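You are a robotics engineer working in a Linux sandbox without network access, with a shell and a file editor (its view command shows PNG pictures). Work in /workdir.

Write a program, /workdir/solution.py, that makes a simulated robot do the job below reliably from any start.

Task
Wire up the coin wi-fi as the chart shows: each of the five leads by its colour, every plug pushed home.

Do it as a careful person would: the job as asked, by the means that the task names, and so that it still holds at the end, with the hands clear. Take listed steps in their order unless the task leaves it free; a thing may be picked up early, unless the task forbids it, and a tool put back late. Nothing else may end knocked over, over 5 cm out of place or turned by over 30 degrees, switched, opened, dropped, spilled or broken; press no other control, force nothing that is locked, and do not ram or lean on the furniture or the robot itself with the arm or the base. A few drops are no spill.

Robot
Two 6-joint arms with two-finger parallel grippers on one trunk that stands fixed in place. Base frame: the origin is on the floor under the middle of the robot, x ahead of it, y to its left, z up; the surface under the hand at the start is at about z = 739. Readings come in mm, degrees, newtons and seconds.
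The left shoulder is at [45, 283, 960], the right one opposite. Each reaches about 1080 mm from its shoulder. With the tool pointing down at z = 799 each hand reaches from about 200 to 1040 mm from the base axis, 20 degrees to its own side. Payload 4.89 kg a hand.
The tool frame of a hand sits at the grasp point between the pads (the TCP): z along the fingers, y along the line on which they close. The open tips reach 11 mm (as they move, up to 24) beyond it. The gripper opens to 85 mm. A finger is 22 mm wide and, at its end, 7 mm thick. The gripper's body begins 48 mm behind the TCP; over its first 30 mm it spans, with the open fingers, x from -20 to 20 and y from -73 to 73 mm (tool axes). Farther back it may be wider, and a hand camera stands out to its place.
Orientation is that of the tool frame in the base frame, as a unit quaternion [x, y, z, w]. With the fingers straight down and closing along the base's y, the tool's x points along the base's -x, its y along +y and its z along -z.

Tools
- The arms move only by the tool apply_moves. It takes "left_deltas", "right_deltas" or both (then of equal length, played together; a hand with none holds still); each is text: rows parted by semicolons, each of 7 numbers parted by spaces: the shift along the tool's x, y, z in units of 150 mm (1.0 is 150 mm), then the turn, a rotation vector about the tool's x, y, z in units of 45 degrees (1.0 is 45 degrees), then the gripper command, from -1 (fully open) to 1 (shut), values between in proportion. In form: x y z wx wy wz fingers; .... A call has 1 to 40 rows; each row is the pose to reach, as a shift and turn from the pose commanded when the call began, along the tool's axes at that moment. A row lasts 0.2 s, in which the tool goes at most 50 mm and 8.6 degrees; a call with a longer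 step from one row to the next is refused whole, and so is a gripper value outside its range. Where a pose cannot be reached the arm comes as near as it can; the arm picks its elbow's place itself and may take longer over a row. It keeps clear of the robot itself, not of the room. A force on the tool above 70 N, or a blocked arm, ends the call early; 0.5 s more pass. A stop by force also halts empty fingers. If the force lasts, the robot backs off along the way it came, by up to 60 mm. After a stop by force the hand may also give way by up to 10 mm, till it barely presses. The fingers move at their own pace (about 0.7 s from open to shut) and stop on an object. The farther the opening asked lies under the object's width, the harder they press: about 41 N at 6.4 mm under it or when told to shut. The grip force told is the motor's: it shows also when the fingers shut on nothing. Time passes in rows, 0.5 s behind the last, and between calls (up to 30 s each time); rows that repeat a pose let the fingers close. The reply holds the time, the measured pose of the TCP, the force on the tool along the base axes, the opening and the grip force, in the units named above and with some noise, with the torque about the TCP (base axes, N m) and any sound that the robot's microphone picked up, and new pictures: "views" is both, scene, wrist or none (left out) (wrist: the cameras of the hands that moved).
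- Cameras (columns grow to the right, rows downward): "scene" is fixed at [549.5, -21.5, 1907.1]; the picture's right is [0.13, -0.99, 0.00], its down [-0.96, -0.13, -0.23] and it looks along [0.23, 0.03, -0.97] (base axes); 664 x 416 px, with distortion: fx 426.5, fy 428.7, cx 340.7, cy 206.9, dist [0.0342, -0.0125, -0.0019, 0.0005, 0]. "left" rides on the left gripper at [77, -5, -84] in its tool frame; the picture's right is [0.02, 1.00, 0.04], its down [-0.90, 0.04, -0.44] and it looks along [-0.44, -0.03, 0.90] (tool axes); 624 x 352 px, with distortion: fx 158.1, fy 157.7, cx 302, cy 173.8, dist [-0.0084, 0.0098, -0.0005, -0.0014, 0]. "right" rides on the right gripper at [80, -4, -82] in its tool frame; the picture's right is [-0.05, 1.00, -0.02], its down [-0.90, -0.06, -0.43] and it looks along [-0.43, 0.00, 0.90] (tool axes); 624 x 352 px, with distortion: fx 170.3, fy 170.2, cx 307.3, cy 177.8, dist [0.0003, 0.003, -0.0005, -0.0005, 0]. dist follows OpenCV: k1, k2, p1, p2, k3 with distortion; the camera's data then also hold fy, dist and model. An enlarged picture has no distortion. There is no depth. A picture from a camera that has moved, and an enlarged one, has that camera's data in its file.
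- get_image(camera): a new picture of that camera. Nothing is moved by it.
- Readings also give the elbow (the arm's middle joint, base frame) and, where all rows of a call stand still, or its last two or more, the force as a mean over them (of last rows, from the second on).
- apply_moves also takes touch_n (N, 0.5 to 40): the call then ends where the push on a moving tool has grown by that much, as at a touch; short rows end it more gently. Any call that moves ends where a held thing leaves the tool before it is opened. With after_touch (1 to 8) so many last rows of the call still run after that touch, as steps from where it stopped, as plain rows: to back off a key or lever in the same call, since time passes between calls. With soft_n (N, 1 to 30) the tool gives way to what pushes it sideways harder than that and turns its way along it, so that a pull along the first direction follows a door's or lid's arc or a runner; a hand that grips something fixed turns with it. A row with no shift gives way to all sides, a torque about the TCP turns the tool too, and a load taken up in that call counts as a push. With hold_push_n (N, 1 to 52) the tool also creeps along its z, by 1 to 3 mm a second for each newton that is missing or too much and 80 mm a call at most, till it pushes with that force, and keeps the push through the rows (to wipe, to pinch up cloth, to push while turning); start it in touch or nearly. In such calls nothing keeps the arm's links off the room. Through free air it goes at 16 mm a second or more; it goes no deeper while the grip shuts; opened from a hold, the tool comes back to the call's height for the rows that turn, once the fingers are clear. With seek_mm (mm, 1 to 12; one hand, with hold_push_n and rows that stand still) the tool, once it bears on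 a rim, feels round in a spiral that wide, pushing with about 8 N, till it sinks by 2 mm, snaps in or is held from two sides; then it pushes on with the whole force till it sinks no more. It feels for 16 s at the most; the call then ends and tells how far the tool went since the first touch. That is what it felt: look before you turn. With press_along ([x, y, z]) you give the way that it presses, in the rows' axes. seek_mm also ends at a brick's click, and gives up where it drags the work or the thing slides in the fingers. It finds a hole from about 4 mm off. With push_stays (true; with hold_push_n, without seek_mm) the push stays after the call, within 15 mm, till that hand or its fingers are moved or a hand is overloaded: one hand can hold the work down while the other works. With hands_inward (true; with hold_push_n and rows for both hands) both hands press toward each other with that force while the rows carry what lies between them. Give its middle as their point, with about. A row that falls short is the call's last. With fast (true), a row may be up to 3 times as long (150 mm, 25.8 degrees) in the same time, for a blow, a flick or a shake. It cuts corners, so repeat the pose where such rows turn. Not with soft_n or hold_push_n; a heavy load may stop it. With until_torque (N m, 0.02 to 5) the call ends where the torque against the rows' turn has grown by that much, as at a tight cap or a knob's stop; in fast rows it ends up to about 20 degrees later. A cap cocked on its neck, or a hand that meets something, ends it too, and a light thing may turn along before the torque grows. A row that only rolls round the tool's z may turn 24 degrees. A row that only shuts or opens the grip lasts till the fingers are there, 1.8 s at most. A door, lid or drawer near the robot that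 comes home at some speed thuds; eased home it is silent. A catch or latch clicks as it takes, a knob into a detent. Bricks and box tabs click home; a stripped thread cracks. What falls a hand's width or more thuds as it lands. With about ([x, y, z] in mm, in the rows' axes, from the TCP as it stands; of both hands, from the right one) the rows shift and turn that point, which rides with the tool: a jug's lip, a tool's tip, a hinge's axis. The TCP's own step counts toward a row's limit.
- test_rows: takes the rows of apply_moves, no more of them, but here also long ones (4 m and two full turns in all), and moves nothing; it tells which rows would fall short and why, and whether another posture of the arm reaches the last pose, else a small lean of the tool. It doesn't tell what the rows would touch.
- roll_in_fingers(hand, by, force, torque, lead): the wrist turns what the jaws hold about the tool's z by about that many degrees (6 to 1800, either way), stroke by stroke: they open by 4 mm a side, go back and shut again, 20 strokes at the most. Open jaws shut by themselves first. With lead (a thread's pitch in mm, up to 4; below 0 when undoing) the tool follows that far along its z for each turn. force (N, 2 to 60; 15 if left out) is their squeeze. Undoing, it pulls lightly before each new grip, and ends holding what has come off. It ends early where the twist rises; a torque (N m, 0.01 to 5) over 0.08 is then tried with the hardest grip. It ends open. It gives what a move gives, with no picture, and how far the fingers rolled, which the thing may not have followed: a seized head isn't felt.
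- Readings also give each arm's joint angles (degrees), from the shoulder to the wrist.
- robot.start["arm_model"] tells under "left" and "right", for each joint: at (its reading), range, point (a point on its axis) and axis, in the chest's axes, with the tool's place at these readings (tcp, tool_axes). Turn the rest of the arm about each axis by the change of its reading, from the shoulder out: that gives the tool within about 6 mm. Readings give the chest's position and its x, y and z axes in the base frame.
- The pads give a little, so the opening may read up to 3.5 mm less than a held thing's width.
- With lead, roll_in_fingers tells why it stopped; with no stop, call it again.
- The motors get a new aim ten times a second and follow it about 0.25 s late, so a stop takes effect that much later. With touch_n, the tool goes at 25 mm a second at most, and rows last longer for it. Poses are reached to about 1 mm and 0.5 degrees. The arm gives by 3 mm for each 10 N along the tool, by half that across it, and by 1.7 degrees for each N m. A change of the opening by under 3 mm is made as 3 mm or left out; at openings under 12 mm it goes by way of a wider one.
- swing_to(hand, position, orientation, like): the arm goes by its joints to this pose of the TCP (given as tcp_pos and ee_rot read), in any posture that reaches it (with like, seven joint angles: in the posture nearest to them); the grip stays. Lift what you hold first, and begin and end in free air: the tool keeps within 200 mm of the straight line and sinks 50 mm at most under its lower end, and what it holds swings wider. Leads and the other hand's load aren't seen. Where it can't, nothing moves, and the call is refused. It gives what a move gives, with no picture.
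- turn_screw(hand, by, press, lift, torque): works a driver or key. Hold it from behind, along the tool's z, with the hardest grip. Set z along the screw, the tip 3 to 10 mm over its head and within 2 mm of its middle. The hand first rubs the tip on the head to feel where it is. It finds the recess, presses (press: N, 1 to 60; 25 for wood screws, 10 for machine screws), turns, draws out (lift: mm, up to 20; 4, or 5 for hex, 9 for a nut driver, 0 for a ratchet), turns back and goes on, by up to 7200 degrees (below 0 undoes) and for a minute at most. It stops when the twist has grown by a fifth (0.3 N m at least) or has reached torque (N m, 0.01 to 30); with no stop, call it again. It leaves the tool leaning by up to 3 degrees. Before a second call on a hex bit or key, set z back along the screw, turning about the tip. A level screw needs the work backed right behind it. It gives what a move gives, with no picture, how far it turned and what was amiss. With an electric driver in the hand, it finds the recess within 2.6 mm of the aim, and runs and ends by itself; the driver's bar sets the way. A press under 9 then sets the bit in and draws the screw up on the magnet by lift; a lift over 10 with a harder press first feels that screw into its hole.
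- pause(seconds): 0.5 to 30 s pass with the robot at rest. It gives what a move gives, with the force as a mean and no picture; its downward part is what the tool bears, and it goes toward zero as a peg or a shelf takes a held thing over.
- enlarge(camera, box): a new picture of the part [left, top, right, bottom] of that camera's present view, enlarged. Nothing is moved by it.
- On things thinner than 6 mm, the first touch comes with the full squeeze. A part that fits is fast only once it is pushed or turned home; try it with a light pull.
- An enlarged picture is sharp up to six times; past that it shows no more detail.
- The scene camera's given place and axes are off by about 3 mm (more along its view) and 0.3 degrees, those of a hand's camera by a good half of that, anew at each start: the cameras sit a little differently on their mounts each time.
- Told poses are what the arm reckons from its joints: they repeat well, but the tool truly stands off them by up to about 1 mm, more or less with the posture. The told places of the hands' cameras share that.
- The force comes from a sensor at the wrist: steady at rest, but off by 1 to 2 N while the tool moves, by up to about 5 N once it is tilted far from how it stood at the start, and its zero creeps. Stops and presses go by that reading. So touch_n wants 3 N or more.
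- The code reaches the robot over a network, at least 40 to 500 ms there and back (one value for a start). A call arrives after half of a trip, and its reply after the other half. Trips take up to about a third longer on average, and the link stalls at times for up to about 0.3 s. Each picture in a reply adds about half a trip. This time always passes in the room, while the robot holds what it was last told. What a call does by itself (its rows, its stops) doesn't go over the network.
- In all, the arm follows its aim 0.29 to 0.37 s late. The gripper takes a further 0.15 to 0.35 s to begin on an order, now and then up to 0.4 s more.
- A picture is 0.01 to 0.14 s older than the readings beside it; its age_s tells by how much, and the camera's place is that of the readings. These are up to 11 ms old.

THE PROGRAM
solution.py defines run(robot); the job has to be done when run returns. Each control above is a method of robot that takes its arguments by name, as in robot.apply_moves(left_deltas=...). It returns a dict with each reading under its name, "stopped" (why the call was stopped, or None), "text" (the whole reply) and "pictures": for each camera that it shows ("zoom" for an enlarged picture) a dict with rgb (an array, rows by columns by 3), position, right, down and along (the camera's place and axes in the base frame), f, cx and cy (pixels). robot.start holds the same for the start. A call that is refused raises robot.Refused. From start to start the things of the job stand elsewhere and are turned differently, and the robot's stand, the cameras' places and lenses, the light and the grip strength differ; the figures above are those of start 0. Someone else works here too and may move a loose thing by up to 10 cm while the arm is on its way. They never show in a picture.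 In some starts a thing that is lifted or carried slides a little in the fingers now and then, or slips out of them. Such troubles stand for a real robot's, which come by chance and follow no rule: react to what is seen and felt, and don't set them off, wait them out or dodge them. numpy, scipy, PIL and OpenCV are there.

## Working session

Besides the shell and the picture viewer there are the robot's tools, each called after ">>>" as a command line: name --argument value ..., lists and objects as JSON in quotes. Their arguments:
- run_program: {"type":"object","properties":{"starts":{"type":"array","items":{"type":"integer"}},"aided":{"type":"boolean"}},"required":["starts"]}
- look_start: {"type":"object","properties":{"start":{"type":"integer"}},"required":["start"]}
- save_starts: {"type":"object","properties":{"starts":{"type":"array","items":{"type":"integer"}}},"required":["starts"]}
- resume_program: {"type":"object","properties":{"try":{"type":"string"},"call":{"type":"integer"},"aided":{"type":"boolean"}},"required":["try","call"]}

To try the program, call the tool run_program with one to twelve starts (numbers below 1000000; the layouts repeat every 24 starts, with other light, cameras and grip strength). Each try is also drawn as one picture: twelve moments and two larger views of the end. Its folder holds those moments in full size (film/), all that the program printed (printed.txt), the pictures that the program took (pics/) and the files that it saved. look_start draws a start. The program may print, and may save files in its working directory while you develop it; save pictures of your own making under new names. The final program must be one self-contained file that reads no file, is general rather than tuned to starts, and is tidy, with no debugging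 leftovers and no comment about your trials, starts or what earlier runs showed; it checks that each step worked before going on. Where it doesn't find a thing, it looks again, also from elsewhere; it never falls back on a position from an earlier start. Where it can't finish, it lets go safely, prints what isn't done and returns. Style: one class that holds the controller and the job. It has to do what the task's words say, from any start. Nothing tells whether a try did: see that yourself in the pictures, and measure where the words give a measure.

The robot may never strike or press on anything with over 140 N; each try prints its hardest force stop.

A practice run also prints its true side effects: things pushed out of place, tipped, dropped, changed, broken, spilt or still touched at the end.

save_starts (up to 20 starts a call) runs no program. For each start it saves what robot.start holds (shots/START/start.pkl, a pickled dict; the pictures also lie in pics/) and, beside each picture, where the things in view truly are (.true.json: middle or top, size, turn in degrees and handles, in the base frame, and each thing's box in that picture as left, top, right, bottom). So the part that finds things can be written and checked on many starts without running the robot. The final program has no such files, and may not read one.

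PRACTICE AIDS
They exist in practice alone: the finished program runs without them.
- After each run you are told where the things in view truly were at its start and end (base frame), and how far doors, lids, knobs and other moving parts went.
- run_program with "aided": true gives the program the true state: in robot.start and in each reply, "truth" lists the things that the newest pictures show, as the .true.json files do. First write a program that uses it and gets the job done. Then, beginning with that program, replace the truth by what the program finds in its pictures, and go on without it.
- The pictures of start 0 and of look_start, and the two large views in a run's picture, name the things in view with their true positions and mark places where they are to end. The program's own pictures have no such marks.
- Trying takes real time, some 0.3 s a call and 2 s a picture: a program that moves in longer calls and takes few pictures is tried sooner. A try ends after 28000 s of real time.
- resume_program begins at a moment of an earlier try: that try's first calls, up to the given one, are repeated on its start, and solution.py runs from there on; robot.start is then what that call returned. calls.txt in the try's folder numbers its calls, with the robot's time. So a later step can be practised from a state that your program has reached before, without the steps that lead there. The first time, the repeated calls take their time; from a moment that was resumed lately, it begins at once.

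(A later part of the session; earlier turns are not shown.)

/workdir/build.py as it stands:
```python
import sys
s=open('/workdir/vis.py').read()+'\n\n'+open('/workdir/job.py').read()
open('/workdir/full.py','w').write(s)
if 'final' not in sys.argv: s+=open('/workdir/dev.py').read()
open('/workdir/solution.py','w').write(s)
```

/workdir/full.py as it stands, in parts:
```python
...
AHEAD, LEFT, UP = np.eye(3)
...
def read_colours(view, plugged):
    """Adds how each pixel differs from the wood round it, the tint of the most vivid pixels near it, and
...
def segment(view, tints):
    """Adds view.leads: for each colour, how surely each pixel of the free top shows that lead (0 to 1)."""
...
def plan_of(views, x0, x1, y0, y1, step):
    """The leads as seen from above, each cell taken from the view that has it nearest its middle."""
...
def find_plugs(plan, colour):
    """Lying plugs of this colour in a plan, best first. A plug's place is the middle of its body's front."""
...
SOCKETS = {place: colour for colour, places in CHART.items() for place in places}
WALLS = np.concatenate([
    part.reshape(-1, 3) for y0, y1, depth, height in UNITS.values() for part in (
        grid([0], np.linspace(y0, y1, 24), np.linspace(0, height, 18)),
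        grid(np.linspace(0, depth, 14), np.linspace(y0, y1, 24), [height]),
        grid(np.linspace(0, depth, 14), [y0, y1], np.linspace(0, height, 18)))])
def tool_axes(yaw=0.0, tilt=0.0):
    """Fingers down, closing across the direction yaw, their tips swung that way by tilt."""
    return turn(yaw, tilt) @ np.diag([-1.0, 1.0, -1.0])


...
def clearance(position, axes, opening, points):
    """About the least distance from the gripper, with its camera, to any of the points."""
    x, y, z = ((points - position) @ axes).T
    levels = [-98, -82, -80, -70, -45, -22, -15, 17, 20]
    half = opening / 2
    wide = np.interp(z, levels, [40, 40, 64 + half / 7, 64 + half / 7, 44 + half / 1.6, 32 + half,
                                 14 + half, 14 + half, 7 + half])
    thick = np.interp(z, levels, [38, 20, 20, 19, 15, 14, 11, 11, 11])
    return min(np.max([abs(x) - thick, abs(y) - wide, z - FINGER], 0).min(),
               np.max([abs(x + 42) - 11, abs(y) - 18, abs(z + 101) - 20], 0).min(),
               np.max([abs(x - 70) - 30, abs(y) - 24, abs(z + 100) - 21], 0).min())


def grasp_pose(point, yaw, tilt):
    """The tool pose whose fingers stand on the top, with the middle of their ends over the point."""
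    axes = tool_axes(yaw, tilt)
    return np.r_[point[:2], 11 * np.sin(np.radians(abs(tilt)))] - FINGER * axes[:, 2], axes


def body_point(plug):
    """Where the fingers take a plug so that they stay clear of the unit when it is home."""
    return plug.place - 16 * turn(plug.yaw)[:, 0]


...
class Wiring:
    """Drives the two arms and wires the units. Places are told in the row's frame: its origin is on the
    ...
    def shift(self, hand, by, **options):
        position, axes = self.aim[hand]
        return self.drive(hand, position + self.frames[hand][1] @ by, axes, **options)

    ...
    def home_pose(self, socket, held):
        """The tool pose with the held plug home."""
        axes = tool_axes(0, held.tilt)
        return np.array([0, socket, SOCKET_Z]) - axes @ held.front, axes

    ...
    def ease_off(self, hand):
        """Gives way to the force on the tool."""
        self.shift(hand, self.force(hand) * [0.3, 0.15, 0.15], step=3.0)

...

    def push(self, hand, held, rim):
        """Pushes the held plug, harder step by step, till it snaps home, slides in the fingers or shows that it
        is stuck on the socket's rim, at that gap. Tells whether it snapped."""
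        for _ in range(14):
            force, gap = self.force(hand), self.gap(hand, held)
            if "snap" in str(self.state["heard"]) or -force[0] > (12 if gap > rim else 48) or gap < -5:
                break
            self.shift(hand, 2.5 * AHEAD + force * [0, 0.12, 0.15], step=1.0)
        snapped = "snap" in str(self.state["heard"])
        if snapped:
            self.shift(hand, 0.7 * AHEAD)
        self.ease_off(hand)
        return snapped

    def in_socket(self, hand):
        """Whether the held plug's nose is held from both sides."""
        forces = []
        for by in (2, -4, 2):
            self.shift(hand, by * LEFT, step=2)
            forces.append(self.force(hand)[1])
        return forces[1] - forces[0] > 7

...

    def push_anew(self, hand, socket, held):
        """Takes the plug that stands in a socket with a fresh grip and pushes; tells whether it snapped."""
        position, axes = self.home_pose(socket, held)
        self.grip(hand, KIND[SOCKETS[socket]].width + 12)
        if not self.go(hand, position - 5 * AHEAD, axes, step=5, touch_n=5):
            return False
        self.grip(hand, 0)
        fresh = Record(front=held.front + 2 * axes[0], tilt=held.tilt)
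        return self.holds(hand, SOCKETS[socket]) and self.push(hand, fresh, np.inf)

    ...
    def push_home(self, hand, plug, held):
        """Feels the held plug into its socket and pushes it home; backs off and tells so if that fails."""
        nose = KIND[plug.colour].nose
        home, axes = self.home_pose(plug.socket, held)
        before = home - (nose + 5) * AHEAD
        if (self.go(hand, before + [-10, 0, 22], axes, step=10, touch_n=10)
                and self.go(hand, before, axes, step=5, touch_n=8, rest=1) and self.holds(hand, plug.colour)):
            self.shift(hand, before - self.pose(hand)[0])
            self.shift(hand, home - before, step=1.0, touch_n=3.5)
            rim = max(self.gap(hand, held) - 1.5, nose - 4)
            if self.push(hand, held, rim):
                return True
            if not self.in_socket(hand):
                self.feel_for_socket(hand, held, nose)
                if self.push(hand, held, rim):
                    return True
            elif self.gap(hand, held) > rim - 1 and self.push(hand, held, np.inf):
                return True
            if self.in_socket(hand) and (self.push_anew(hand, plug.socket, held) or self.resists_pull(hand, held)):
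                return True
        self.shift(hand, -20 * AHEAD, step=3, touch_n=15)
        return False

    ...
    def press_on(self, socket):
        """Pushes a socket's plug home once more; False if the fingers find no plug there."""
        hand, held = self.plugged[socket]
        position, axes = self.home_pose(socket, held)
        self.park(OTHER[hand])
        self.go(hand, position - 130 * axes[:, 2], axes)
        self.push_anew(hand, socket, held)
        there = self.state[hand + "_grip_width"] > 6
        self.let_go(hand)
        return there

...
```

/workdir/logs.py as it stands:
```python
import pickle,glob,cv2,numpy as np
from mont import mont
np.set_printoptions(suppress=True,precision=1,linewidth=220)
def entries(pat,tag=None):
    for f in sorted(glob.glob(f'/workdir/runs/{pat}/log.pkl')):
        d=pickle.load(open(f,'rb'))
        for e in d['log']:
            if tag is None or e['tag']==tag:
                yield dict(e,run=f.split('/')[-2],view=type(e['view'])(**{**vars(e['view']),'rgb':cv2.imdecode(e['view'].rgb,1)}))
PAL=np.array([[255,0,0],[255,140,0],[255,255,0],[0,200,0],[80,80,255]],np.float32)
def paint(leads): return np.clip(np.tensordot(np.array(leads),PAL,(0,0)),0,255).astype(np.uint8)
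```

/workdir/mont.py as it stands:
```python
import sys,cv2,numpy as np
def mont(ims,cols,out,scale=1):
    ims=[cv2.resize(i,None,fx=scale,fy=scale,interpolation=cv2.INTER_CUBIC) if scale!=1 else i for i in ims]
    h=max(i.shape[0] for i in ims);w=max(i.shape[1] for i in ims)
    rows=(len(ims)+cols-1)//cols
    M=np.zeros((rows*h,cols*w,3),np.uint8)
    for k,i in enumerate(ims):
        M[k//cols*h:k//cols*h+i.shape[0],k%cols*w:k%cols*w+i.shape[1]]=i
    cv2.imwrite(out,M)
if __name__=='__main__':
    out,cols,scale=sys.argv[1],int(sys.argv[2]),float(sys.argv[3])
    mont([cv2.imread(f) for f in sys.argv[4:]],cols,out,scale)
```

View /workdir/v/a.png

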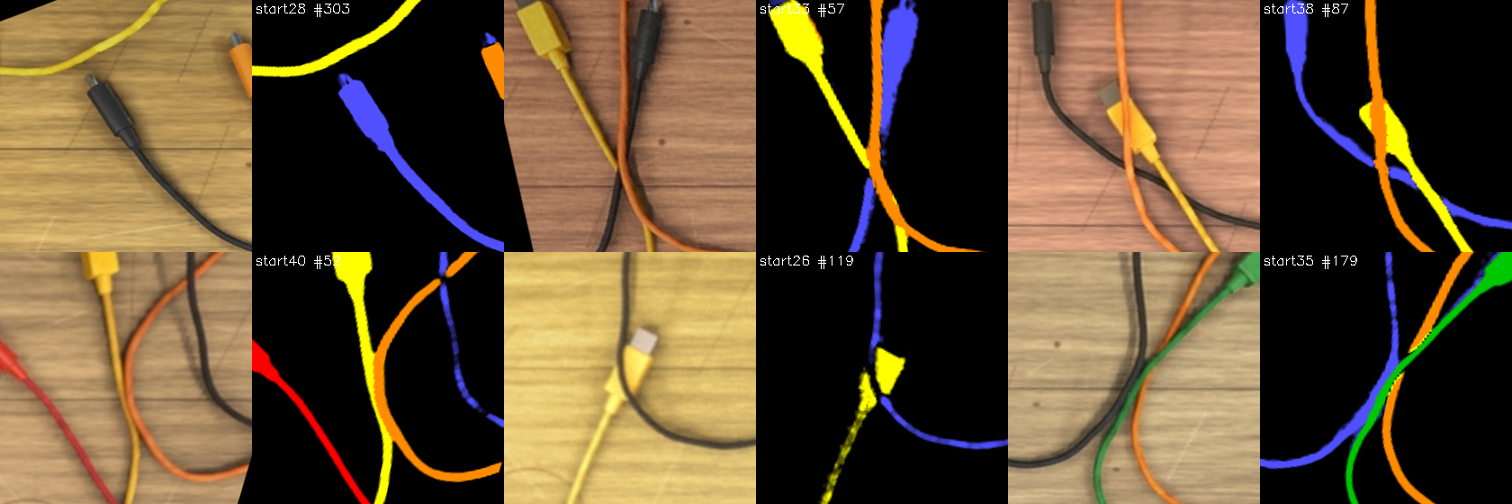

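```bash
cd /workdir && python - <<'E'
from logs import *
from full import *
e=next(e for e in entries('012_start28') if e['call']==303)
print([t for t in e['truth'] if t['colour']=='black'])
V=[segment(read_colours(e['view'],e['plugged']),e['tints'])];plan=plan_of(V,-300,90,-100,300,1.5)
print(find_plugs(plan,'black'))
E
grep -B7 -A3 "passed its" runs/013_start{33,37,40}/log.txt | cut -d/ -f2- | sed 's/log.txt.//; s/  */ /g' | cut -c1-220
```

```text
[{'colour': 'black', 'centre': array([-130.9,  122.4,    5.7]), 'yaw': np.float64(33.68518818881688), 'tilt': 90, 'z': [733.0, 748.0]}, {'colour': 'black', 'centre': array([-11.5,   1.8,  43.7]), 'yaw': np.float64(-0.3148118111831195), 'tilt': 90, 'z': [773.0, 786.0]}]
[namespace(colour='black', place=array([-116.7,  126.1,    6. ]), yaw=np.float64(30.0), score=np.float32(0.9846194)), namespace(colour='black', place=array([-207.3,  -24.3,    6. ]), yaw=np.float64(165.0), score=np.float32(0.32793862)), namespace(colour='black', place=array([-18.9,  -0.6,   6. ]), yaw=np.float64(7.5), score=np.float32(0.32533)), namespace(colour='black', place=array([-176.7,   94. ,    6. ]), yaw=np.float64(-157.5), score=np.float32(0.31692162))]
013_start33/ #288 r t=581 p=[-29.8, -49.3, 67.8] ypr=[-0.3, 19.1, -0.0] F=[-9.7, -1.8, 1.1] w=14.8 
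013_start33/ #289 r t=582 p=[-29.1, -49.3, 68.1] ypr=[-0.2, 19.1, 0.1] F=[-13.1, -1.6, 1.4] w=14.8 
013_start33/ #290 r t=584 p=[-28.3, -49.3, 68.2] ypr=[-0.2, 18.8, 0.1] F=[-17.8, -1.4, 1.5] w=14.8 
013_start33/ #291 r t=585 p=[-25.1, -49.3, 67.5] ypr=[-0.2, 19.0, -0.1] F=[-17.1, -0.9, 0.7] w=14.8 
013_start33/ #292 r t=586 p=[-24.9, -49.3, 67.6] ypr=[-0.2, 18.9, -0.1] F=[-24.4, -2.1, 0.6] w=14.8 
013_start33/ #293 r t=588 p=[-24.8, -49.3, 67.6] ypr=[-0.1, 18.7, -0.2] F=[-31.4, -2.1, 1.6] w=14.8 
013_start33/ #294 r t=589 p=[-24.6, -49.2, 67.6] ypr=[-0.0, 18.3, -0.3] F=[-36.5, -2.6, 3.0] w=14.8 
013_start33/ #295 r t=590 p=[-21.8, -49.5, 66.9] ypr=[-0.2, 20.3, 0.3] F=[-2.7, 1.0, 1.8] w=14.8 snap row 3 (right hand): the force on the tool passed its limit at 71 N (the readings are from after the 
013_start33/ #296 r t=591 p=[-21.7, -49.4, 67.1] ypr=[-0.1, 19.9, 0.0] F=[-8.2, -2.8, 3.3] w=14.8 
013_start33/ #297 r t=592 p=[-21.8, -49.5, 67.1] ypr=[0.0, 19.9, -0.0] F=[5.6, 3.0, -0.7] w=14.8 
013_start33/ < push_home True
--
013_start37/ #378 r t=817 p=[-28.1, 50.0, 65.7] ypr=[0.1, 20.0, -0.3] F=[-9.7, -1.3, 0.9] w=15.2 
013_start37/ #379 r t=818 p=[-27.8, 50.0, 65.8] ypr=[0.1, 20.0, -0.2] F=[-15.1, 0.0, 1.2] w=14.9 
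013_start37/ #380 r t=820 p=[-27.7, 50.1, 65.9] ypr=[0.0, 19.7, -0.3] F=[-22.1, -0.5, 2.8] w=14.9 
013_start37/ #381 r t=821 p=[-27.6, 50.2, 66.2] ypr=[0.1, 19.3, -0.4] F=[-31.9, -2.1, 4.1] w=14.9 
013_start37/ #382 r t=822 p=[-27.3, 50.2, 66.2] ypr=[0.1, 18.9, -0.4] F=[-36.9, -2.8, 3.1] w=14.9 
013_start37/ #383 r t=824 p=[-26.3, 50.2, 65.6] ypr=[0.2, 18.4, -0.3] F=[-41.9, -1.1, 2.2] w=14.9 
013_start37/ #384 r t=825 p=[-25.2, 50.1, 65.3] ypr=[0.2, 18.2, -0.3] F=[-44.9, -1.3, 1.5] w=14.9 
013_start37/ #385 r t=827 p=[-19.4, 50.1, 66.2] ypr=[-0.0, 21.4, 0.1] F=[-22.7, -1.1, 1.9] w=14.9 row 3 (right hand): the force on the tool passed its limit at 73 N (the readings are from after the 
013_start37/ #386 r t=828 p=[-22.1, 50.0, 66.3] ypr=[0.1, 21.4, 0.0] F=[9.6, 0.6, -0.1] w=14.9 
013_start37/ < push_anew False
013_start37/ #387 r t=830 p=[-22.1, 50.1, 66.3] ypr=[0.1, 21.4, 0.0] F=[0.7, 0.2, -0.4] w=26.7 
--
013_start40/ #71 r t=137 p=[-37.7, 0.3, 66.1] ypr=[-0.2, 19.7, 0.2] F=[-0.2, 0.4, -0.1] w=12.0 
013_start40/ #72 r t=139 p=[-30.9, 0.3, 65.5] ypr=[-0.2, 19.7, 0.2] F=[0.5, 1.4, -0.4] w=12.0 row 10 (right hand): TOUCH 
013_start40/ #73 r t=141 p=[-30.4, 0.3, 65.8] ypr=[-0.0, 19.3, 0.1] F=[-5.6, 1.8, -1.5] w=12.0 
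013_start40/ #74 r t=142 p=[-29.3, 0.6, 65.7] ypr=[-0.0, 19.1, 0.1] F=[-10.1, 1.1, -0.8] w=12.0 
013_start40/ #75 r t=143 p=[-27.9, 0.6, 65.8] ypr=[-0.1, 18.9, -0.0] F=[-15.8, -0.4, 1.6] w=12.0 
013_start40/ #76 r t=144 p=[-26.8, 0.5, 66.0] ypr=[-0.2, 18.7, 0.0] F=[-20.3, -1.2, 1.6] w=12.0 
013_start40/ #77 r t=146 p=[-24.7, 0.7, 65.6] ypr=[-0.0, 19.6, 0.0] F=[-23.0, -2.1, -0.7] w=12.0 
013_start40/ #78 r t=148 p=[-21.5, 0.4, 68.0] ypr=[-0.2, 21.4, 0.4] F=[-10.9, 0.1, 0.7] w=12.0 snap row 3 (right hand): the force on the tool passed its limit at 84 N (the readings are from after the 
013_start40/ #79 r t=148 p=[-21.7, 0.4, 67.6] ypr=[-0.1, 21.3, 0.4] F=[-20.6, -1.5, 2.7] w=12.0 
013_start40/ #80 r t=150 p=[-22.9, 0.4, 67.1] ypr=[0.0, 21.7, 0.5] F=[15.6, 3.2, -0.8] w=12.0 
013_start40/ < push_home True
```

```bash
cd /workdir && cat > pushes.py <<'E'
import re,sys,glob,numpy as np
from full import *
for f in sorted(glob.glob(f'runs/{sys.argv[1]}/log.txt')):
    out=[];cur=None
    for l in open(f):
        l=l.strip()
        if l.startswith('> push_home'):
            cur=[];col=re.search(r'colour=(\w)',l)[1];sock=re.search(r'socket=(-?\d+)',l)[1];front=np.array(eval(re.search(r'front=(\[.*?\])',l)[1]));tilt=float(re.search(r'tilt=([-\d.]+)',l)[1]);on=False
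        elif l.startswith('< push_home'):
            k=next((i for i,c in enumerate(cur) if c[2]),None)
            if len(sys.argv)>2: print(f[5:16],col,sock,tilt,' '.join(f"{g:.1f}/{F:.0f}{'*'*s}" for g,F,s in cur))
            elif k: out.append(f"{col}{cur[k-1][1]:.0f}({cur[k-1][0]:.0f}>{cur[k][0]:.0f})")
            else: out.append(col+'?')
            cur=None
        elif cur is not None and l.startswith('#') and ' p=' in l:
            p,e,F=[np.array(eval(x)) for x in re.findall(r'=(\[.*?\])',l)[:3]]
            on|='TOUCH' in l or 'snap' in l
            g=-(p+tool_axes(0,e[1])@front)[0]
            if g<12: cur.append((g,-F[0],'snap' in l))
    if out: print(f[5:16],*out)
E
python pushes.py '01[0123]_*'; python pushes.py 013_start40 v;  python pushes.py 013_start33 v
```

```text
010_start25 y19(6>2) b? o? b? r? r? o? y? g? g?
010_start27 o14(1>-1) b? y? o? r? r? g? g? b? y?
010_start29 b12(0>-2) y? y? r? o? g? g? o? b? r?
010_start30 g16(3>0) o? b? y? o? y? r? g? r?
010_start32 b14(2>-1) r? r? b? g? o? g? y?
010_start42 b10(2>-1) b? o? r? r? g? g? y? o? y?
011_start25 y14(3>0) y10(3>1) r22(-4>-6) r22(-1>-3) b22(3>-1) o20(3>-0) b13(2>-0) o27(4>1) g10(5>2) g10(4>1)
011_start30 g14(2>0) o14(3>-0) b10(1>-1) y26(4>-1) b27(3>-2) y6(3>1) r-0(8>1) g16(3>1) o20(3>-0) r20(3>-0) o22(4>-0)
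011_start32 o23(2>-2) b14(-1>-2) o9(1>-1) y12(4>0) r19(3>-0) r19(3>-1) g25(1>-1) g12(2>-1) b18(2>-1) y12(1>-1)
011_start34 r26(3>-1) y25(1>-3) r14(1>-1) g11(-0>-2) b? o11(0>-1) o19(2>-2) y20(3>-1) b20(1>-3) g10(1>-1)
012_start26 b18(1>-2) g10(2>-0) o14(4>0) b16(3>-1) o11(3>1) y16(3>1) r17(1>-1) r18(3>-0) g9(2>0) y14(4>0) o14(1>-1) b10(1>-1)
012_start28 b13(5>2) g15(4>1) y19(1>-1) y13(0>-1) r17(-0>-2) g9(3>1) r11(-0>-2) o18(5>1) o16(0>-2) b19(3>-0)
012_start31 r13(2>0) y14(5>2) b19(3>-1) r10(2>0) y11(1>-1) b22(5>1) g17(3>-1) o15(1>-1) g22(3>-0) o20(3>-1)
012_start33 r19(2>-1) r10(2>-1) y14(2>-1) b11(2>-1) o22(3>-1) b18(3>-0) o15(1>-1) g32(0>-1) g12(3>-0) y11(2>1)
012_start35 b10(1>-1) y15(4>0) y16(4>1) r17(4>1) r17(3>-0) b? b23(3>-1) o13(1>-1) o11(4>1) g9(2>-1) g16(4>0)
012_start36 b13(-0>-4) o9(-2>-4) b19(4>-0) r23(0>-4) y33(0>-3) o14(3>0) g13(2>1) g11(2>1) y19(5>1) r12(1>-3)
013_start26 b23(1>-2) g10(2>0) b11(4>1) g8(3>1) o16(4>-0) y15(2>1) r19(0>-1) r15(3>1) o12(3>1)
013_start33 r14(1>-2) r11(1>-2) y20(0>-1) b11(2>-1) o20(4>0) b18(3>-1) o18(3>1) g36(1>-3) g37(1>-1) y13(5>1)
013_start37 r19(-1>-3) y18(3>-1) r18(3>-0) y10(1>-0) b17(3>-0) b18(2>-1) o16(1>-1) o8(2>0) g38(1>-2) g10(3>0)
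013_start38 o16(2>0) b11(2>0) o14(3>1) g11(3>1) b11(1>-1) y10(4>2) r15(4>1) r18(5>2) g15(2>-0) y12(5>2)
013_start39 o17(5>1) y15(4>1) r17(4>0) r17(4>1) b12(1>-1) o11(2>-0) y15(3>-0) b16(4>1) g22(4>1) g15(-1>-1)
013_start40 b12(-1>-3) b23(1>-3) o15(-0>-2) y16(1>-1) g10(2>1) g13(3>0) r17(2>-1) r16(0>-2) o14(5>2) y11(3>1)
013_start40 b 175 15.0 4.1/-0 3.7/4 2.1/8 0.4/10 -1.1/12 -2.6/15* -2.6/18 -2.7/2
013_start40 b 0 19.75 6.9/-0 6.6/6 5.6/10 4.2/16 3.2/20 0.8/23 -3.1/11* -2.9/21 -1.8/-16
013_start40 o 125 13.5 6.7/-0 5.5/3 4.3/7 2.6/11 1.7/14 -0.1/15 -2.2/18* -2.2/18 -2.0/1
013_start40 y 310 12.0 9.8/0 9.1/5 7.6/9 5.3/8 4.4/13 4.3/18 1.0/16 -1.0/18* -1.0/21 -1.0/0
013_start40 g -50 21.25 10.0/4 8.1/4 6.3/8 5.0/11 2.4/10 0.5/14* 0.5/15 0.5/2
013_start40 g -180 16.5 11.3/0 9.9/5 7.8/5 6.3/8 4.9/11 3.2/13 0.4/15* 0.4/16 0.4/2
013_start40 r 360 15.0 6.1/-1 5.5/5 4.0/8 3.3/12 2.1/17 -0.9/16* -1.9/16 -1.8/1
013_start40 r 225 14.25 5.2/-0 4.7/5 3.8/8 2.3/13 0.4/16 -2.0/15* -2.2/16 -2.1/3
013_start40 o -130 18.0 8.3/0 7.9/6 6.6/9 5.2/14 2.5/12* 1.3/11 1.4/-0
013_start40 y 50 20.5 11.8/1 9.8/5 7.7/4 6.6/7 5.2/12 2.5/11 1.2/14* 0.9/14 0.8/2
013_start33 r 225 16.5 5.9/-1 5.4/6 4.2/10 2.8/16 0.8/14 -1.7/15* -1.7/18 -1.7/-1
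013_start33 r 360 16.5 4.9/-0 4.1/6 3.0/9 0.7/11 -1.9/10* -1.9/12 -1.9/1
013_start33 y 310 18.0 9.6/0 9.2/7 6.0/5 5.1/9 3.5/15 3.4/23 0.5/20 -1.1/24* -1.1/26 -1.1/-2
013_start33 b 175 16.5 5.8/-0 5.0/6 3.8/10 2.4/11 -0.8/11* -1.1/12 -1.1/1
013_start33 o 125 19.5 7.2/0 6.9/6 5.8/10 4.7/15 3.6/20 0.3/18* -0.9/16 -0.8/-1
013_start33 b 0 19.0 6.7/-0 6.0/6 5.0/9 3.8/13 3.0/18 -0.6/15* -2.0/10 -2.9/14
013_start33 o -130 16.5 7.1/0 6.5/6 5.2/9 4.4/12 3.5/18 0.6/14* -0.4/15 -0.4/2
013_start33 g -50 19.75 10.3/0 9.4/4 7.4/4 6.0/10 5.3/13 4.6/18 1.3/17 1.1/24 1.1/31 1.1/36 -2.5/3* -2.5/8 -2.4/-6
013_start33 g -180 15.0 10.0/-0 8.4/4 6.7/4 5.5/8 4.4/13 3.8/18 3.5/24 0.6/26 0.6/30 0.6/37 -1.4/39* -1.6/41 -1.4/3
013_start33 y 50 22.0 9.7/-0 8.8/6 6.8/5 5.5/9 4.8/13 1.4/12* 0.5/13 0.5/-0
```

```bash
cd /workdir && grep -h "check_hold" runs/01[123]_*/log.txt | grep -v zoom | sed 's/.*colour=\(.\).*socket=\([-0-9]*\).*front=/\1 \2 /; s/.*front=/   -> /' | paste - - | grep -v "tilt=18}" | sed 's/\t/ /; s/  */ /g' | awk '{print}' | grep -v "tilt=22}" ; grep -h "< check_hold" runs/01[123]_*/log.txt | grep -c None; grep -h "> check_hold" runs/01[123]_*/log.txt | wc -l;  grep -h "check_hold" runs/01[123]_*/log.txt | grep -v zoom | sed 's/.*tilt=\([-0-9.]*\).*/\1/' | paste - - | awk '{printf "%d ", $2-$1}'
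```

```text
b 175 [-21.7, 2.0, 21.9] tilt=10.50 score=0.31}] < check_hold None
3
166
0 0 0 0 0 0 -2 0 0 0 0 0 -2 0 -1 0 0 -3 0 -1 0 -1 -1 -1 0 0 0 -2 -2 -2 0 -2 7 -1 0 -3 -3 0 -1 -1 0 -1 0 0 -1 0 0 -1 -1 1 0 0 0 0 0 -1 0 -2 0 -1 0 -2 -1 0 0 -1 0 0 -18 0 0 0 -1 0 -1 0 0 -1 0 -2 -1 -3 -2 0 -1 0 0 -1 -1 -7 -10 0 -1 0 0 -1 -3 -4 -1 -3 -4 0 0 -1 0 -3 -3 -3 0 0 0 -18 0 -2 0 0 -1 -1 0 -1 1 -3 -1 -2 -3 0 -3 0 -1 -1 -1 0 -1 -1 -1 0 0 0 0 0 -1 0 0 0 0 0 0 -2 0 0 -1 -2 0 -3 -1 -3 -3 -2 -4 -6 0 -1 -3 -3 0 -1 
```

```bash
cd /workdir && grep "check_hold" runs/01[23]_*/log.txt | grep -v zoom | paste - - | sed 's/runs.\(...........\).*colour=\(.\).*< check_hold/\1 \2/' | awk '{s=$NF; sub(/score=/,"",s); sub(/}/,"",s); if (s+0<0.5) print}'; python summ.py -b runs/013_*| cut -c1-200 | grep -v "^$" | head -50
```

```text
012_start26 y {front=[-15.7, 1.0, 29.2] tilt=22.75 score=0.42}
012_start26 b {front=[-16.3, 0.9, 29.5] tilt=21.25 score=0.45}
012_start28 b {front=[-16.1, -1.6, 24.4] tilt=16.50 score=0.46}
012_start31 b {front=[-16.0, -0.1, 27.0] tilt=20.50 score=0.37}
012_start31 b None
012_start31 b {front=[-16.0, -1.9, 26.8] tilt=18.00 score=0.28}
012_start33 o {front=[-16.9, 0.3, 26.4] tilt=18.75 score=0.44}
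012_start35 b {front=[-15.8, 0.0, 29.6] tilt=20.50 score=0.49}
012_start35 b {front=[-21.7, 2.0, 21.9] tilt=10.50 score=0.31}
012_start35 b None
012_start35 b {front=[-16.5, -1.5, 28.3] tilt=18.00 score=0.37}
012_start36 b {front=[-15.1, -0.4, 22.6] tilt=14.25 score=0.42}
013_start26 b {front=[-16.6, 0.3, 29.2] tilt=21.25 score=0.48}
013_start26 o None
013_start26 y {front=[-15.5, -0.9, 25.6] tilt=18.00 score=0.48}
013_start33 b {front=[-16.5, 0.2, 25.6] tilt=16.50 score=0.46}
013_start33 o {front=[-16.4, 0.0, 26.2] tilt=19.50 score=0.45}
013_start38 b {front=[-17.0, -1.2, 26.2] tilt=16.50 score=0.43}
013_start39 b {front=[-15.8, 0.2, 25.5] tilt=15.00 score=0.37}
013_start40 b {front=[-15.3, -1.1, 24.4] tilt=15.00 score=0.43}
== runs/013_start26
#187 o125 (-57,-70,-22) .96 TOW w2.80
#208 o125 (-98,-90,0) .79 w12.0 TOUCH@check_hold NOHOLD PUT_DOWN TOUCH@withdraw TOUCH@withdraw FAIL
#234 o125 (-82,-37,8) .98 TOW w3.20
#255 o125 (-115,-135,0) .84 TOW w11.5
   > survey [1]
#417 y50 (-31,324,-8) .27 NOTSEEN FAIL
   > survey [1]
#424 y50 (-31,324,-8) .27 NOTSEEN FAIL
   > survey [2]
#435 y50 (-13,313,-8) .32 NOTSEEN FAIL
   > survey [2]
#447 y50 (-12,316,0) .31 NOTSEEN FAIL
   > survey [1]
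#469 y50 (-31,324,-8) .26 NOTSEEN FAIL
   > survey [1]
#476 y50 (-31,324,-8) .27 NOTSEEN FAIL
   > survey [2]
#487 y50 (-13,313,-8) .28 NOTSEEN FAIL
   > survey [2]
== runs/013_start33
#249 g-50 (-97,-152,-22) .94 TOW w3.20
#344 y50 (-55,100,-38) .95 TOW w2.90
  home 0.5 1.0 0.5 2.0 0.5 0.5 0.5 0.2 1.0 0.5
== runs/013_start37
#283 g-50 (-124,-164,-15) .89 TOW w6.50
  home 0.2 -0.2 0.5 -0.0 2.8 0.2 0.2 -0.5 0.2 -0.2
#373 PRESS_ON [50] PUSH_ANEW -1 -1 -0 10 15 22 32 37 42 45 23 -10
== runs/013_start38
#156 g-180 (-72,-193,-30) .95 TOW w2.90
#338 y50 (-70,67,-45) .91 TOW w2.50
  home 2.0 1.0 1.8 1.0 2.0 1.2 0.8 2.0 1.2 1.0
== runs/013_start39
#154 b175 (-109,134,8) .84 TOW w2.90
#175 g-50 (-38,-41,-15) .95 TOW w2.90
#325 g-180 (-113,-187,-22) .90 TOW w3.20
  home 0.2 1.5 0.5 1.2 -0.0 0.5 1.0 1.2 0.8 0.2
== runs/013_start40
#90 o125 (-17,73,-52) .98 TOW w3.20
#111 g-50 (-60,-205,52) .94 TOW w3.20
  home 1.8 1.2 2.0 0.5 0.5 -0.5 -0.5 -1.0 -0.5 -1.0
```

```bash
cd /workdir && python - <<'E'
s=open('job.py').read()
s=s.replace("np.max([abs(x + 42) - 11, abs(y) - 18","np.max([abs(x + 42) - 15, abs(y) - 18")
old=s[s.index("    def push(self, hand, held, rim):"):s.index("    def in_socket(")]
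new='''    def push(self, hand, held, rim=np.inf, most=46):
        """Pushes the held plug, harder step by step, till it snaps home, slides in the fingers or shows that it
        is stuck on the socket's rim, at that gap. Tells whether it snapped."""
        for _ in range(16):
            force, gap = self.force(hand), self.gap(hand, held)
            if "snap" in str(self.state["heard"]) or -force[0] > (12 if gap > rim else most) or gap < -4:
                break
            self.shift(hand, (2.5 if -force[0] < 20 else 1.6) * AHEAD + force * [0, 0.12, 0.15], step=1.0)
        snapped = "snap" in str(self.state["heard"])
        if snapped:
            self.shift(hand, 0.7 * AHEAD)
        self.ease_off(hand)
        return snapped

'''
s=s.replace(old,new)
s=s.replace("def push_anew(self, hand, socket, held):","def push_anew(self, hand, socket, held, most=46):")
s=s.replace("self.push(hand, fresh, np.inf)","self.push(hand, fresh, most=most)").replace("self.push(hand, held, np.inf)","self.push(hand, held)")
s=s.replace("        self.push_anew(hand, socket, held)\n        there","        self.push_anew(hand, socket, held, most=30)\n        there")
open('job.py','w').write(s)
E
python build.py; python - <<'E'
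from full import *
for y in sorted(SOCKETS):
    plug=Record(place=np.array([-100.,0,6]),yaw=0);o=[]
    for tilt in (18,22,26,30):
        p,a=grasp_pose(body_point(plug),0,tilt);f=(plug.place-p)@a
        o.append(round(clearance(*Wiring.home_pose(None,y,Record(front=f,tilt=tilt)),24,WALLS),1))
    print(y,o)
E
```

```text
-180 [np.float64(5.0), np.float64(4.5), np.float64(6.0), np.float64(5.6)]
-130 [np.float64(5.0), np.float64(4.5), np.float64(6.0), np.float64(5.6)]
-50 [np.float64(-3.0), np.float64(4.6), np.float64(5.8), np.float64(5.3)]
0 [np.float64(-3.0), np.float64(4.6), np.float64(5.8), np.float64(5.3)]
50 [np.float64(-3.0), np.float64(4.6), np.float64(5.8), np.float64(5.3)]
125 [np.float64(5.4), np.float64(5.3), np.float64(4.8), np.float64(5.7)]
175 [np.float64(5.4), np.float64(5.3), np.float64(4.8), np.float64(5.7)]
225 [np.float64(5.4), np.float64(5.3), np.float64(4.8), np.float64(5.7)]
310 [np.float64(5.0), np.float64(4.5), np.float64(6.0), np.float64(5.6)]
360 [np.float64(5.0), np.float64(4.5), np.float64(6.0), np.float64(5.6)]
```

>>> run_program --starts '[24,41,43,44,45,46,47,50]' --aided true

```text
start 24: the program ran to its end; ended at 747 s after 355 calls; force stops 0; side effects: none; picture: runs/014_start24/film.png
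truly, at the start (base frame, mm): red lead middle [671.0, 235.0, 742.0]; red plug middle [779.0, 286.0, 745.0], turned -77.0 degrees; red plug middle [764.0, 218.0, 745.0], turned -69.0 degrees; yellow lead middle [720.0, 73.0, 742.0]; yellow plug middle [812.0, 86.0, 745.0], turned -95.0 degrees; yellow plug middle [832.0, 50.0, 745.0], turned -86.0 degrees; black lead middle [683.0, -108.0, 745.0]; black plug middle [760.0, -29.0, 745.0], turned -55.0 degrees; black plug middle [776.0, -95.0, 746.0], turned -55.0 degrees; orange lead middle [655.0, -193.0, 744.0]; orange plug middle [765.0, -162.0, 746.0], turned -99.0 degrees; orange plug middle [748.0, -258.0, 745.0], turned -101.0 degrees; green lead middle [665.0, -290.0, 743.0]; green plug middle [776.0, -339.0, 745.0], turned -137.0 degrees; green plug middle [696.0, -392.0, 745.0], turned -129.0 degrees
truly, at the end (base frame, mm): red lead middle [789.0, 143.0, 763.0]; red plug middle [895.0, 197.0, 785.0], turned -98.0 degrees; red plug middle [876.0, 63.0, 784.0], turned -98.0 degrees; yellow lead middle [795.0, 30.0, 769.0]; yellow plug middle [890.0, 147.0, 784.0], turned -97.0 degrees; yellow plug middle [855.0, -111.0, 784.0], turned -98.0 degrees; black lead middle [771.0, -67.0, 763.0]; black plug middle [870.0, 13.0, 783.0], turned -98.0 degrees; black plug middle [846.0, -160.0, 784.0], turned -98.0 degrees; orange lead middle [769.0, -151.0, 766.0]; orange plug middle [863.0, -37.0, 784.0], turned -96.0 degrees; orange plug middle [828.0, -288.0, 785.0], turned -99.0 degrees; green lead middle [736.0, -255.0, 762.0]; green plug middle [841.0, -210.0, 784.0], turned -97.0 degrees; green plug middle [824.0, -339.0, 785.0], turned -98.0 degrees
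plugged 10 setbacks 0

start 41: the program ran to its end; ended at 828 s after 373 calls; force stops 0; side effects: none; picture: runs/014_start41/film.png
truly, at the start (base frame, mm): red lead middle [742.0, 349.0, 740.0]; red plug middle [841.0, 389.0, 744.0], turned -124.0 degrees; red plug middle [821.0, 231.0, 744.0], turned -120.0 degrees; yellow lead middle [764.0, 164.0, 740.0]; yellow plug middle [867.0, 192.0, 744.0], turned -81.0 degrees; yellow plug middle [862.0, 97.0, 744.0], turned -117.0 degrees; black lead middle [696.0, -1.0, 740.0]; black plug middle [752.0, 106.0, 744.0], turned -55.0 degrees; black plug middle [823.0, -32.0, 744.0], turned -90.0 degrees; orange lead middle [702.0, -142.0, 740.0]; orange plug middle [833.0, -116.0, 744.0], turned -95.0 degrees; orange plug middle [765.0, -217.0, 744.0], turned -98.0 degrees; green lead middle [651.0, -350.0, 740.0]; green plug middle [733.0, -309.0, 744.0], turned -103.0 degrees; green plug middle [766.0, -351.0, 744.0], turned -65.0 degrees
truly, at the end (base frame, mm): red lead middle [793.0, 193.0, 761.0]; red plug middle [896.0, 253.0, 782.0], turned -95.0 degrees; red plug middle [886.0, 119.0, 783.0], turned -94.0 degrees; yellow lead middle [808.0, 79.0, 765.0]; yellow plug middle [894.0, 203.0, 783.0], turned -94.0 degrees; yellow plug middle [875.0, -56.0, 783.0], turned -95.0 degrees; black lead middle [783.0, -18.0, 758.0]; black plug middle [882.0, 69.0, 782.0], turned -95.0 degrees; black plug middle [869.0, -106.0, 782.0], turned -95.0 degrees; orange lead middle [791.0, -102.0, 765.0]; orange plug middle [877.0, 18.0, 782.0], turned -92.0 degrees; orange plug middle [860.0, -235.0, 782.0], turned -95.0 degrees; green lead middle [763.0, -216.0, 762.0]; green plug middle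 [867.0, -156.0, 783.0], turned -94.0 degrees; green plug middle [857.0, -286.0, 783.0], turned -94.0 degrees
plugged 10 setbacks 0

start 43: the program ran to its end; ended at 1244 s after 579 calls; force stops 0; side effects: none; picture: runs/014_start43/film.png
truly, at the start (base frame, mm): red lead middle [655.0, 333.0, 748.0]; red plug middle [768.0, 394.0, 751.0], turned -72.0 degrees; red plug middle [742.0, 280.0, 751.0], turned -79.0 degrees; yellow lead middle [708.0, 178.0, 748.0]; yellow plug middle [822.0, 156.0, 751.0], turned -140.0 degrees; yellow plug middle [714.0, 42.0, 751.0], turned -170.0 degrees; black lead middle [687.0, 62.0, 748.0]; black plug middle [810.0, 98.0, 751.0], turned -94.0 degrees; black plug middle [766.0, 6.0, 751.0], turned -86.0 degrees; orange lead middle [719.0, -104.0, 748.0]; orange plug middle [808.0, -58.0, 751.0], turned -96.0 degrees; orange plug middle [830.0, -124.0, 751.0], turned -73.0 degrees; green lead middle [701.0, -235.0, 748.0]; green plug middle [788.0, -228.0, 751.0], turned -131.0 degrees; green plug middle [809.0, -290.0, 751.0], turned -99.0 degrees
truly, at the end (base frame, mm): red lead middle [774.0, 242.0, 769.0]; red plug middle [872.0, 305.0, 790.0], turned -90.0 degrees; red plug middle [871.0, 170.0, 789.0], turned -90.0 degrees; yellow lead middle [794.0, 127.0, 775.0]; yellow plug middle [873.0, 255.0, 790.0], turned -90.0 degrees; yellow plug middle [871.0, -4.0, 790.0], turned -92.0 degrees; black lead middle [779.0, 41.0, 766.0]; black plug middle [871.0, 120.0, 789.0], turned -90.0 degrees; black plug middle [868.0, -55.0, 789.0], turned -90.0 degrees; orange lead middle [793.0, -57.0, 770.0]; orange plug middle [870.0, 70.0, 789.0], turned -90.0 degrees; orange plug middle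 [868.0, -184.0, 790.0], turned -91.0 degrees; green lead middle [771.0, -177.0, 768.0]; green plug middle [871.0, -104.0, 790.0], turned -90.0 degrees; green plug middle [869.0, -234.0, 790.0], turned -90.0 degrees
plugged 10 setbacks 7

start 44: the program ran to its end; ended at 826 s after 397 calls; force stops 0; side effects: none; picture: runs/014_start44/film.png
truly, at the start (base frame, mm): red lead middle [643.0, 311.0, 741.0]; red plug middle [730.0, 325.0, 744.0], turned -120.0 degrees; red plug middle [750.0, 244.0, 744.0], turned -104.0 degrees; yellow lead middle [645.0, 80.0, 741.0]; yellow plug middle [757.0, 124.0, 744.0], turned -118.0 degrees; yellow plug middle [731.0, 10.0, 744.0], turned -82.0 degrees; black lead middle [720.0, -109.0, 741.0]; black plug middle [799.0, -62.0, 744.0], turned -91.0 degrees; black plug middle [843.0, -124.0, 744.0], turned -80.0 degrees; orange lead middle [741.0, -128.0, 744.0]; orange plug middle [830.0, -52.0, 745.0], turned -94.0 degrees; orange plug middle [850.0, -169.0, 744.0], turned -72.0 degrees; green lead middle [805.0, -381.0, 741.0]; green plug middle [850.0, -273.0, 744.0], turned -53.0 degrees; green plug middle [935.0, -383.0, 744.0], turned -71.0 degrees
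truly, at the end (base frame, mm): red lead middle [750.0, 167.0, 762.0]; red plug middle [836.0, 248.0, 783.0], turned -82.0 degrees; red plug middle [856.0, 115.0, 783.0], turned -82.0 degrees; yellow lead middle [788.0, 57.0, 767.0]; yellow plug middle [845.0, 199.0, 783.0], turned -81.0 degrees; yellow plug middle [883.0, -58.0, 783.0], turned -82.0 degrees; black lead middle [785.0, -40.0, 761.0]; black plug middle [863.0, 65.0, 783.0], turned -82.0 degrees; black plug middle [888.0, -108.0, 783.0], turned -82.0 degrees; orange lead middle [813.0, -123.0, 765.0]; orange plug middle [870.0, 15.0, 783.0], turned -81.0 degrees; orange plug middle [908.0, -236.0, 783.0], turned -83.0 degrees; green lead middle [809.0, -237.0, 762.0]; green plug middle [898.0, -157.0, 783.0], turned -81.0 degrees; green plug middle [917.0, -286.0, 783.0], turned -82.0 degrees
plugged 10 setbacks 0

start 45: the program ran to its end; ended at 776 s after 396 calls; force stops 0; side effects: none; picture: runs/014_start45/film.png
truly, at the start (base frame, mm): red lead middle [652.0, 228.0, 745.0]; red plug middle [722.0, 311.0, 748.0], turned -77.0 degrees; red plug middle [778.0, 186.0, 748.0], turned -90.0 degrees; yellow lead middle [634.0, 56.0, 747.0]; yellow plug middle [689.0, 164.0, 748.0], turned -57.0 degrees; yellow plug middle [756.0, 53.0, 749.0], turned -63.0 degrees; black lead middle [728.0, 52.0, 747.0]; black plug middle [808.0, 139.0, 748.0], turned -110.0 degrees; black plug middle [822.0, -42.0, 748.0], turned -140.0 degrees; orange lead middle [690.0, -156.0, 746.0]; orange plug middle [794.0, -75.0, 748.0], turned -78.0 degrees; orange plug middle [783.0, -232.0, 748.0], turned -86.0 degrees; green lead middle [690.0, -271.0, 745.0]; green plug middle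 [801.0, -194.0, 748.0], turned -80.0 degrees; green plug middle [781.0, -328.0, 748.0], turned -77.0 degrees
truly, at the end (base frame, mm): red lead middle [783.0, 230.0, 764.0]; red plug middle [887.0, 286.0, 787.0], turned -97.0 degrees; red plug middle [872.0, 152.0, 787.0], turned -97.0 degrees; yellow lead middle [791.0, 115.0, 772.0]; yellow plug middle [884.0, 236.0, 787.0], turned -97.0 degrees; yellow plug middle [853.0, -22.0, 787.0], turned -97.0 degrees; black lead middle [766.0, 6.0, 769.0]; black plug middle [866.0, 102.0, 787.0], turned -97.0 degrees; black plug middle [845.0, -71.0, 788.0], turned -98.0 degrees; orange lead middle [767.0, -64.0, 771.0]; orange plug middle [860.0, 53.0, 787.0], turned -96.0 degrees; orange plug middle [829.0, -200.0, 787.0], turned -98.0 degrees; green lead middle [734.0, -174.0, 766.0]; green plug middle [841.0, -121.0, 787.0], turned -97.0 degrees; green plug middle [825.0, -250.0, 788.0], turned -97.0 degrees
plugged 10 setbacks 0

start 46: the program ran to its end; ended at 934 s after 453 calls; force stops 0; side effects: none; picture: runs/014_start46/film.png
truly, at the start (base frame, mm): red lead middle [559.0, 142.0, 725.0]; red plug middle [663.0, 165.0, 737.0], turned -124.0 degrees; red plug middle [641.0, 51.0, 737.0], turned -111.0 degrees; yellow lead middle [749.0, 128.0, 734.0]; yellow plug middle [852.0, 112.0, 737.0], turned -119.0 degrees; yellow plug middle [838.0, 67.0, 737.0], turned -113.0 degrees; black lead middle [722.0, -166.0, 735.0]; black plug middle [772.0, -52.0, 737.0], turned -54.0 degrees; black plug middle [852.0, -206.0, 737.0], turned -89.0 degrees; orange lead middle [720.0, -202.0, 734.0]; orange plug middle [799.0, -120.0, 737.0], turned -86.0 degrees; orange plug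 middle [834.0, -292.0, 737.0], turned -114.0 degrees; green lead middle [839.0, -486.0, 734.0]; green plug middle [861.0, -365.0, 737.0], turned -38.0 degrees; green plug middle [966.0, -468.0, 737.0], turned -60.0 degrees
truly, at the end (base frame, mm): red lead middle [769.0, 119.0, 755.0]; red plug middle [860.0, 198.0, 776.0], turned -85.0 degrees; red plug middle [871.0, 63.0, 777.0], turned -85.0 degrees; yellow lead middle [799.0, 13.0, 761.0]; yellow plug middle [866.0, 148.0, 776.0], turned -85.0 degrees; yellow plug middle [888.0, -111.0, 776.0], turned -86.0 degrees; black lead middle [791.0, -82.0, 753.0]; black plug middle [876.0, 13.0, 776.0], turned -84.0 degrees; black plug middle [891.0, -161.0, 776.0], turned -86.0 degrees; orange lead middle [817.0, -171.0, 764.0]; orange plug middle [880.0, -37.0, 776.0], turned -85.0 degrees; orange plug middle [902.0, -290.0, 776.0], turned -86.0 degrees; green lead middle [803.0, -284.0, 756.0]; green plug middle [897.0, -211.0, 776.0], turned -85.0 degrees; green plug middle [908.0, -340.0, 776.0], turned -85.0 degrees
plugged 10 setbacks 0

start 47: the program ran to its end; ended at 775 s after 351 calls; force stops 0; side effects: none; picture: runs/014_start47/film.png
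truly, at the start (base frame, mm): red lead middle [636.0, 355.0, 745.0]; red plug middle [717.0, 296.0, 748.0], turned -159.0 degrees; red plug middle [688.0, 262.0, 748.0], turned -125.0 degrees; yellow lead middle [678.0, 175.0, 745.0]; yellow plug middle [801.0, 213.0, 748.0], turned -93.0 degrees; yellow plug middle [758.0, 104.0, 748.0], turned -96.0 degrees; black lead middle [747.0, 73.0, 746.0]; black plug middle [829.0, 61.0, 748.0], turned -151.0 degrees; black plug middle [827.0, -27.0, 748.0], turned -127.0 degrees; orange lead middle [735.0, -149.0, 745.0]; orange plug middle [802.0, -63.0, 748.0], turned -75.0 degrees; orange plug middle [864.0, -194.0, 748.0], turned -94.0 degrees; green lead middle [696.0, -346.0, 745.0]; green plug middle [723.0, -225.0, 748.0], turned -40.0 degrees; green plug middle [805.0, -313.0, 748.0], turned -30.0 degrees
truly, at the end (base frame, mm): red lead middle [765.0, 185.0, 765.0]; red plug middle [857.0, 262.0, 786.0], turned -87.0 degrees; red plug middle [867.0, 128.0, 787.0], turned -86.0 degrees; yellow lead middle [793.0, 78.0, 774.0]; yellow plug middle [863.0, 212.0, 787.0], turned -86.0 degrees; yellow plug middle [881.0, -47.0, 787.0], turned -86.0 degrees; black lead middle [784.0, -17.0, 763.0]; black plug middle [870.0, 77.0, 787.0], turned -86.0 degrees; black plug middle [883.0, -97.0, 786.0], turned -85.0 degrees; orange lead middle [806.0, -104.0, 768.0]; orange plug middle [874.0, 27.0, 786.0], turned -85.0 degrees; orange plug middle [892.0, -227.0, 786.0], turned -86.0 degrees; green lead middle [793.0, -216.0, 765.0]; green plug middle [888.0, -147.0, 786.0], turned -86.0 degrees; green plug middle [897.0, -276.0, 787.0], turned -86.0 degrees
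plugged 10 setbacks 0

start 50: the program ran to its end; ended at 1585 s after 653 calls; force stops 1, the hardest at 70 N; side effects: none; picture: runs/014_start50/film.png
truly, at the start (base frame, mm): red lead middle [708.0, 379.0, 737.0]; red plug middle [830.0, 404.0, 740.0], turned -99.0 degrees; red plug middle [779.0, 291.0, 740.0], turned -112.0 degrees; yellow lead middle [625.0, 188.0, 737.0]; yellow plug middle [739.0, 220.0, 740.0], turned -106.0 degrees; yellow plug middle [708.0, 95.0, 740.0], turned -117.0 degrees; black lead middle [698.0, 14.0, 737.0]; black plug middle [808.0, 35.0, 740.0], turned -100.0 degrees; black plug middle [791.0, -33.0, 740.0], turned -93.0 degrees; orange lead middle [701.0, -161.0, 737.0]; orange plug middle [791.0, -155.0, 740.0], turned -126.0 degrees; orange plug middle [803.0, -217.0, 740.0], turned -113.0 degrees; green lead middle [689.0, -259.0, 738.0]; green plug middle [752.0, -166.0, 740.0], turned -68.0 degrees; green plug middle [812.0, -264.0, 740.0], turned -57.0 degrees
truly, at the end (base frame, mm): red lead middle [751.0, 203.0, 757.0]; red plug middle [849.0, 271.0, 779.0], turned -89.0 degrees; red plug middle [849.0, 136.0, 779.0], turned -90.0 degrees; yellow lead middle [773.0, 95.0, 765.0]; yellow plug middle [851.0, 220.0, 779.0], turned -88.0 degrees; yellow plug middle [852.0, -39.0, 779.0], turned -90.0 degrees; black lead middle [759.0, 2.0, 756.0]; black plug middle [850.0, 86.0, 778.0], turned -89.0 degrees; black plug middle [850.0, -89.0, 780.0], turned -90.0 degrees; orange lead middle [775.0, -92.0, 755.0]; orange plug middle [849.0, 35.0, 778.0], turned -88.0 degrees; orange plug middle [851.0, -219.0, 779.0], turned -91.0 degrees; green lead middle [754.0, -206.0, 758.0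]; green plug middle [853.0, -139.0, 779.0], turned -89.0 degrees; green plug middle [853.0, -270.0, 779.0], turned -88.0 degrees
plugged 10 setbacks 10
```

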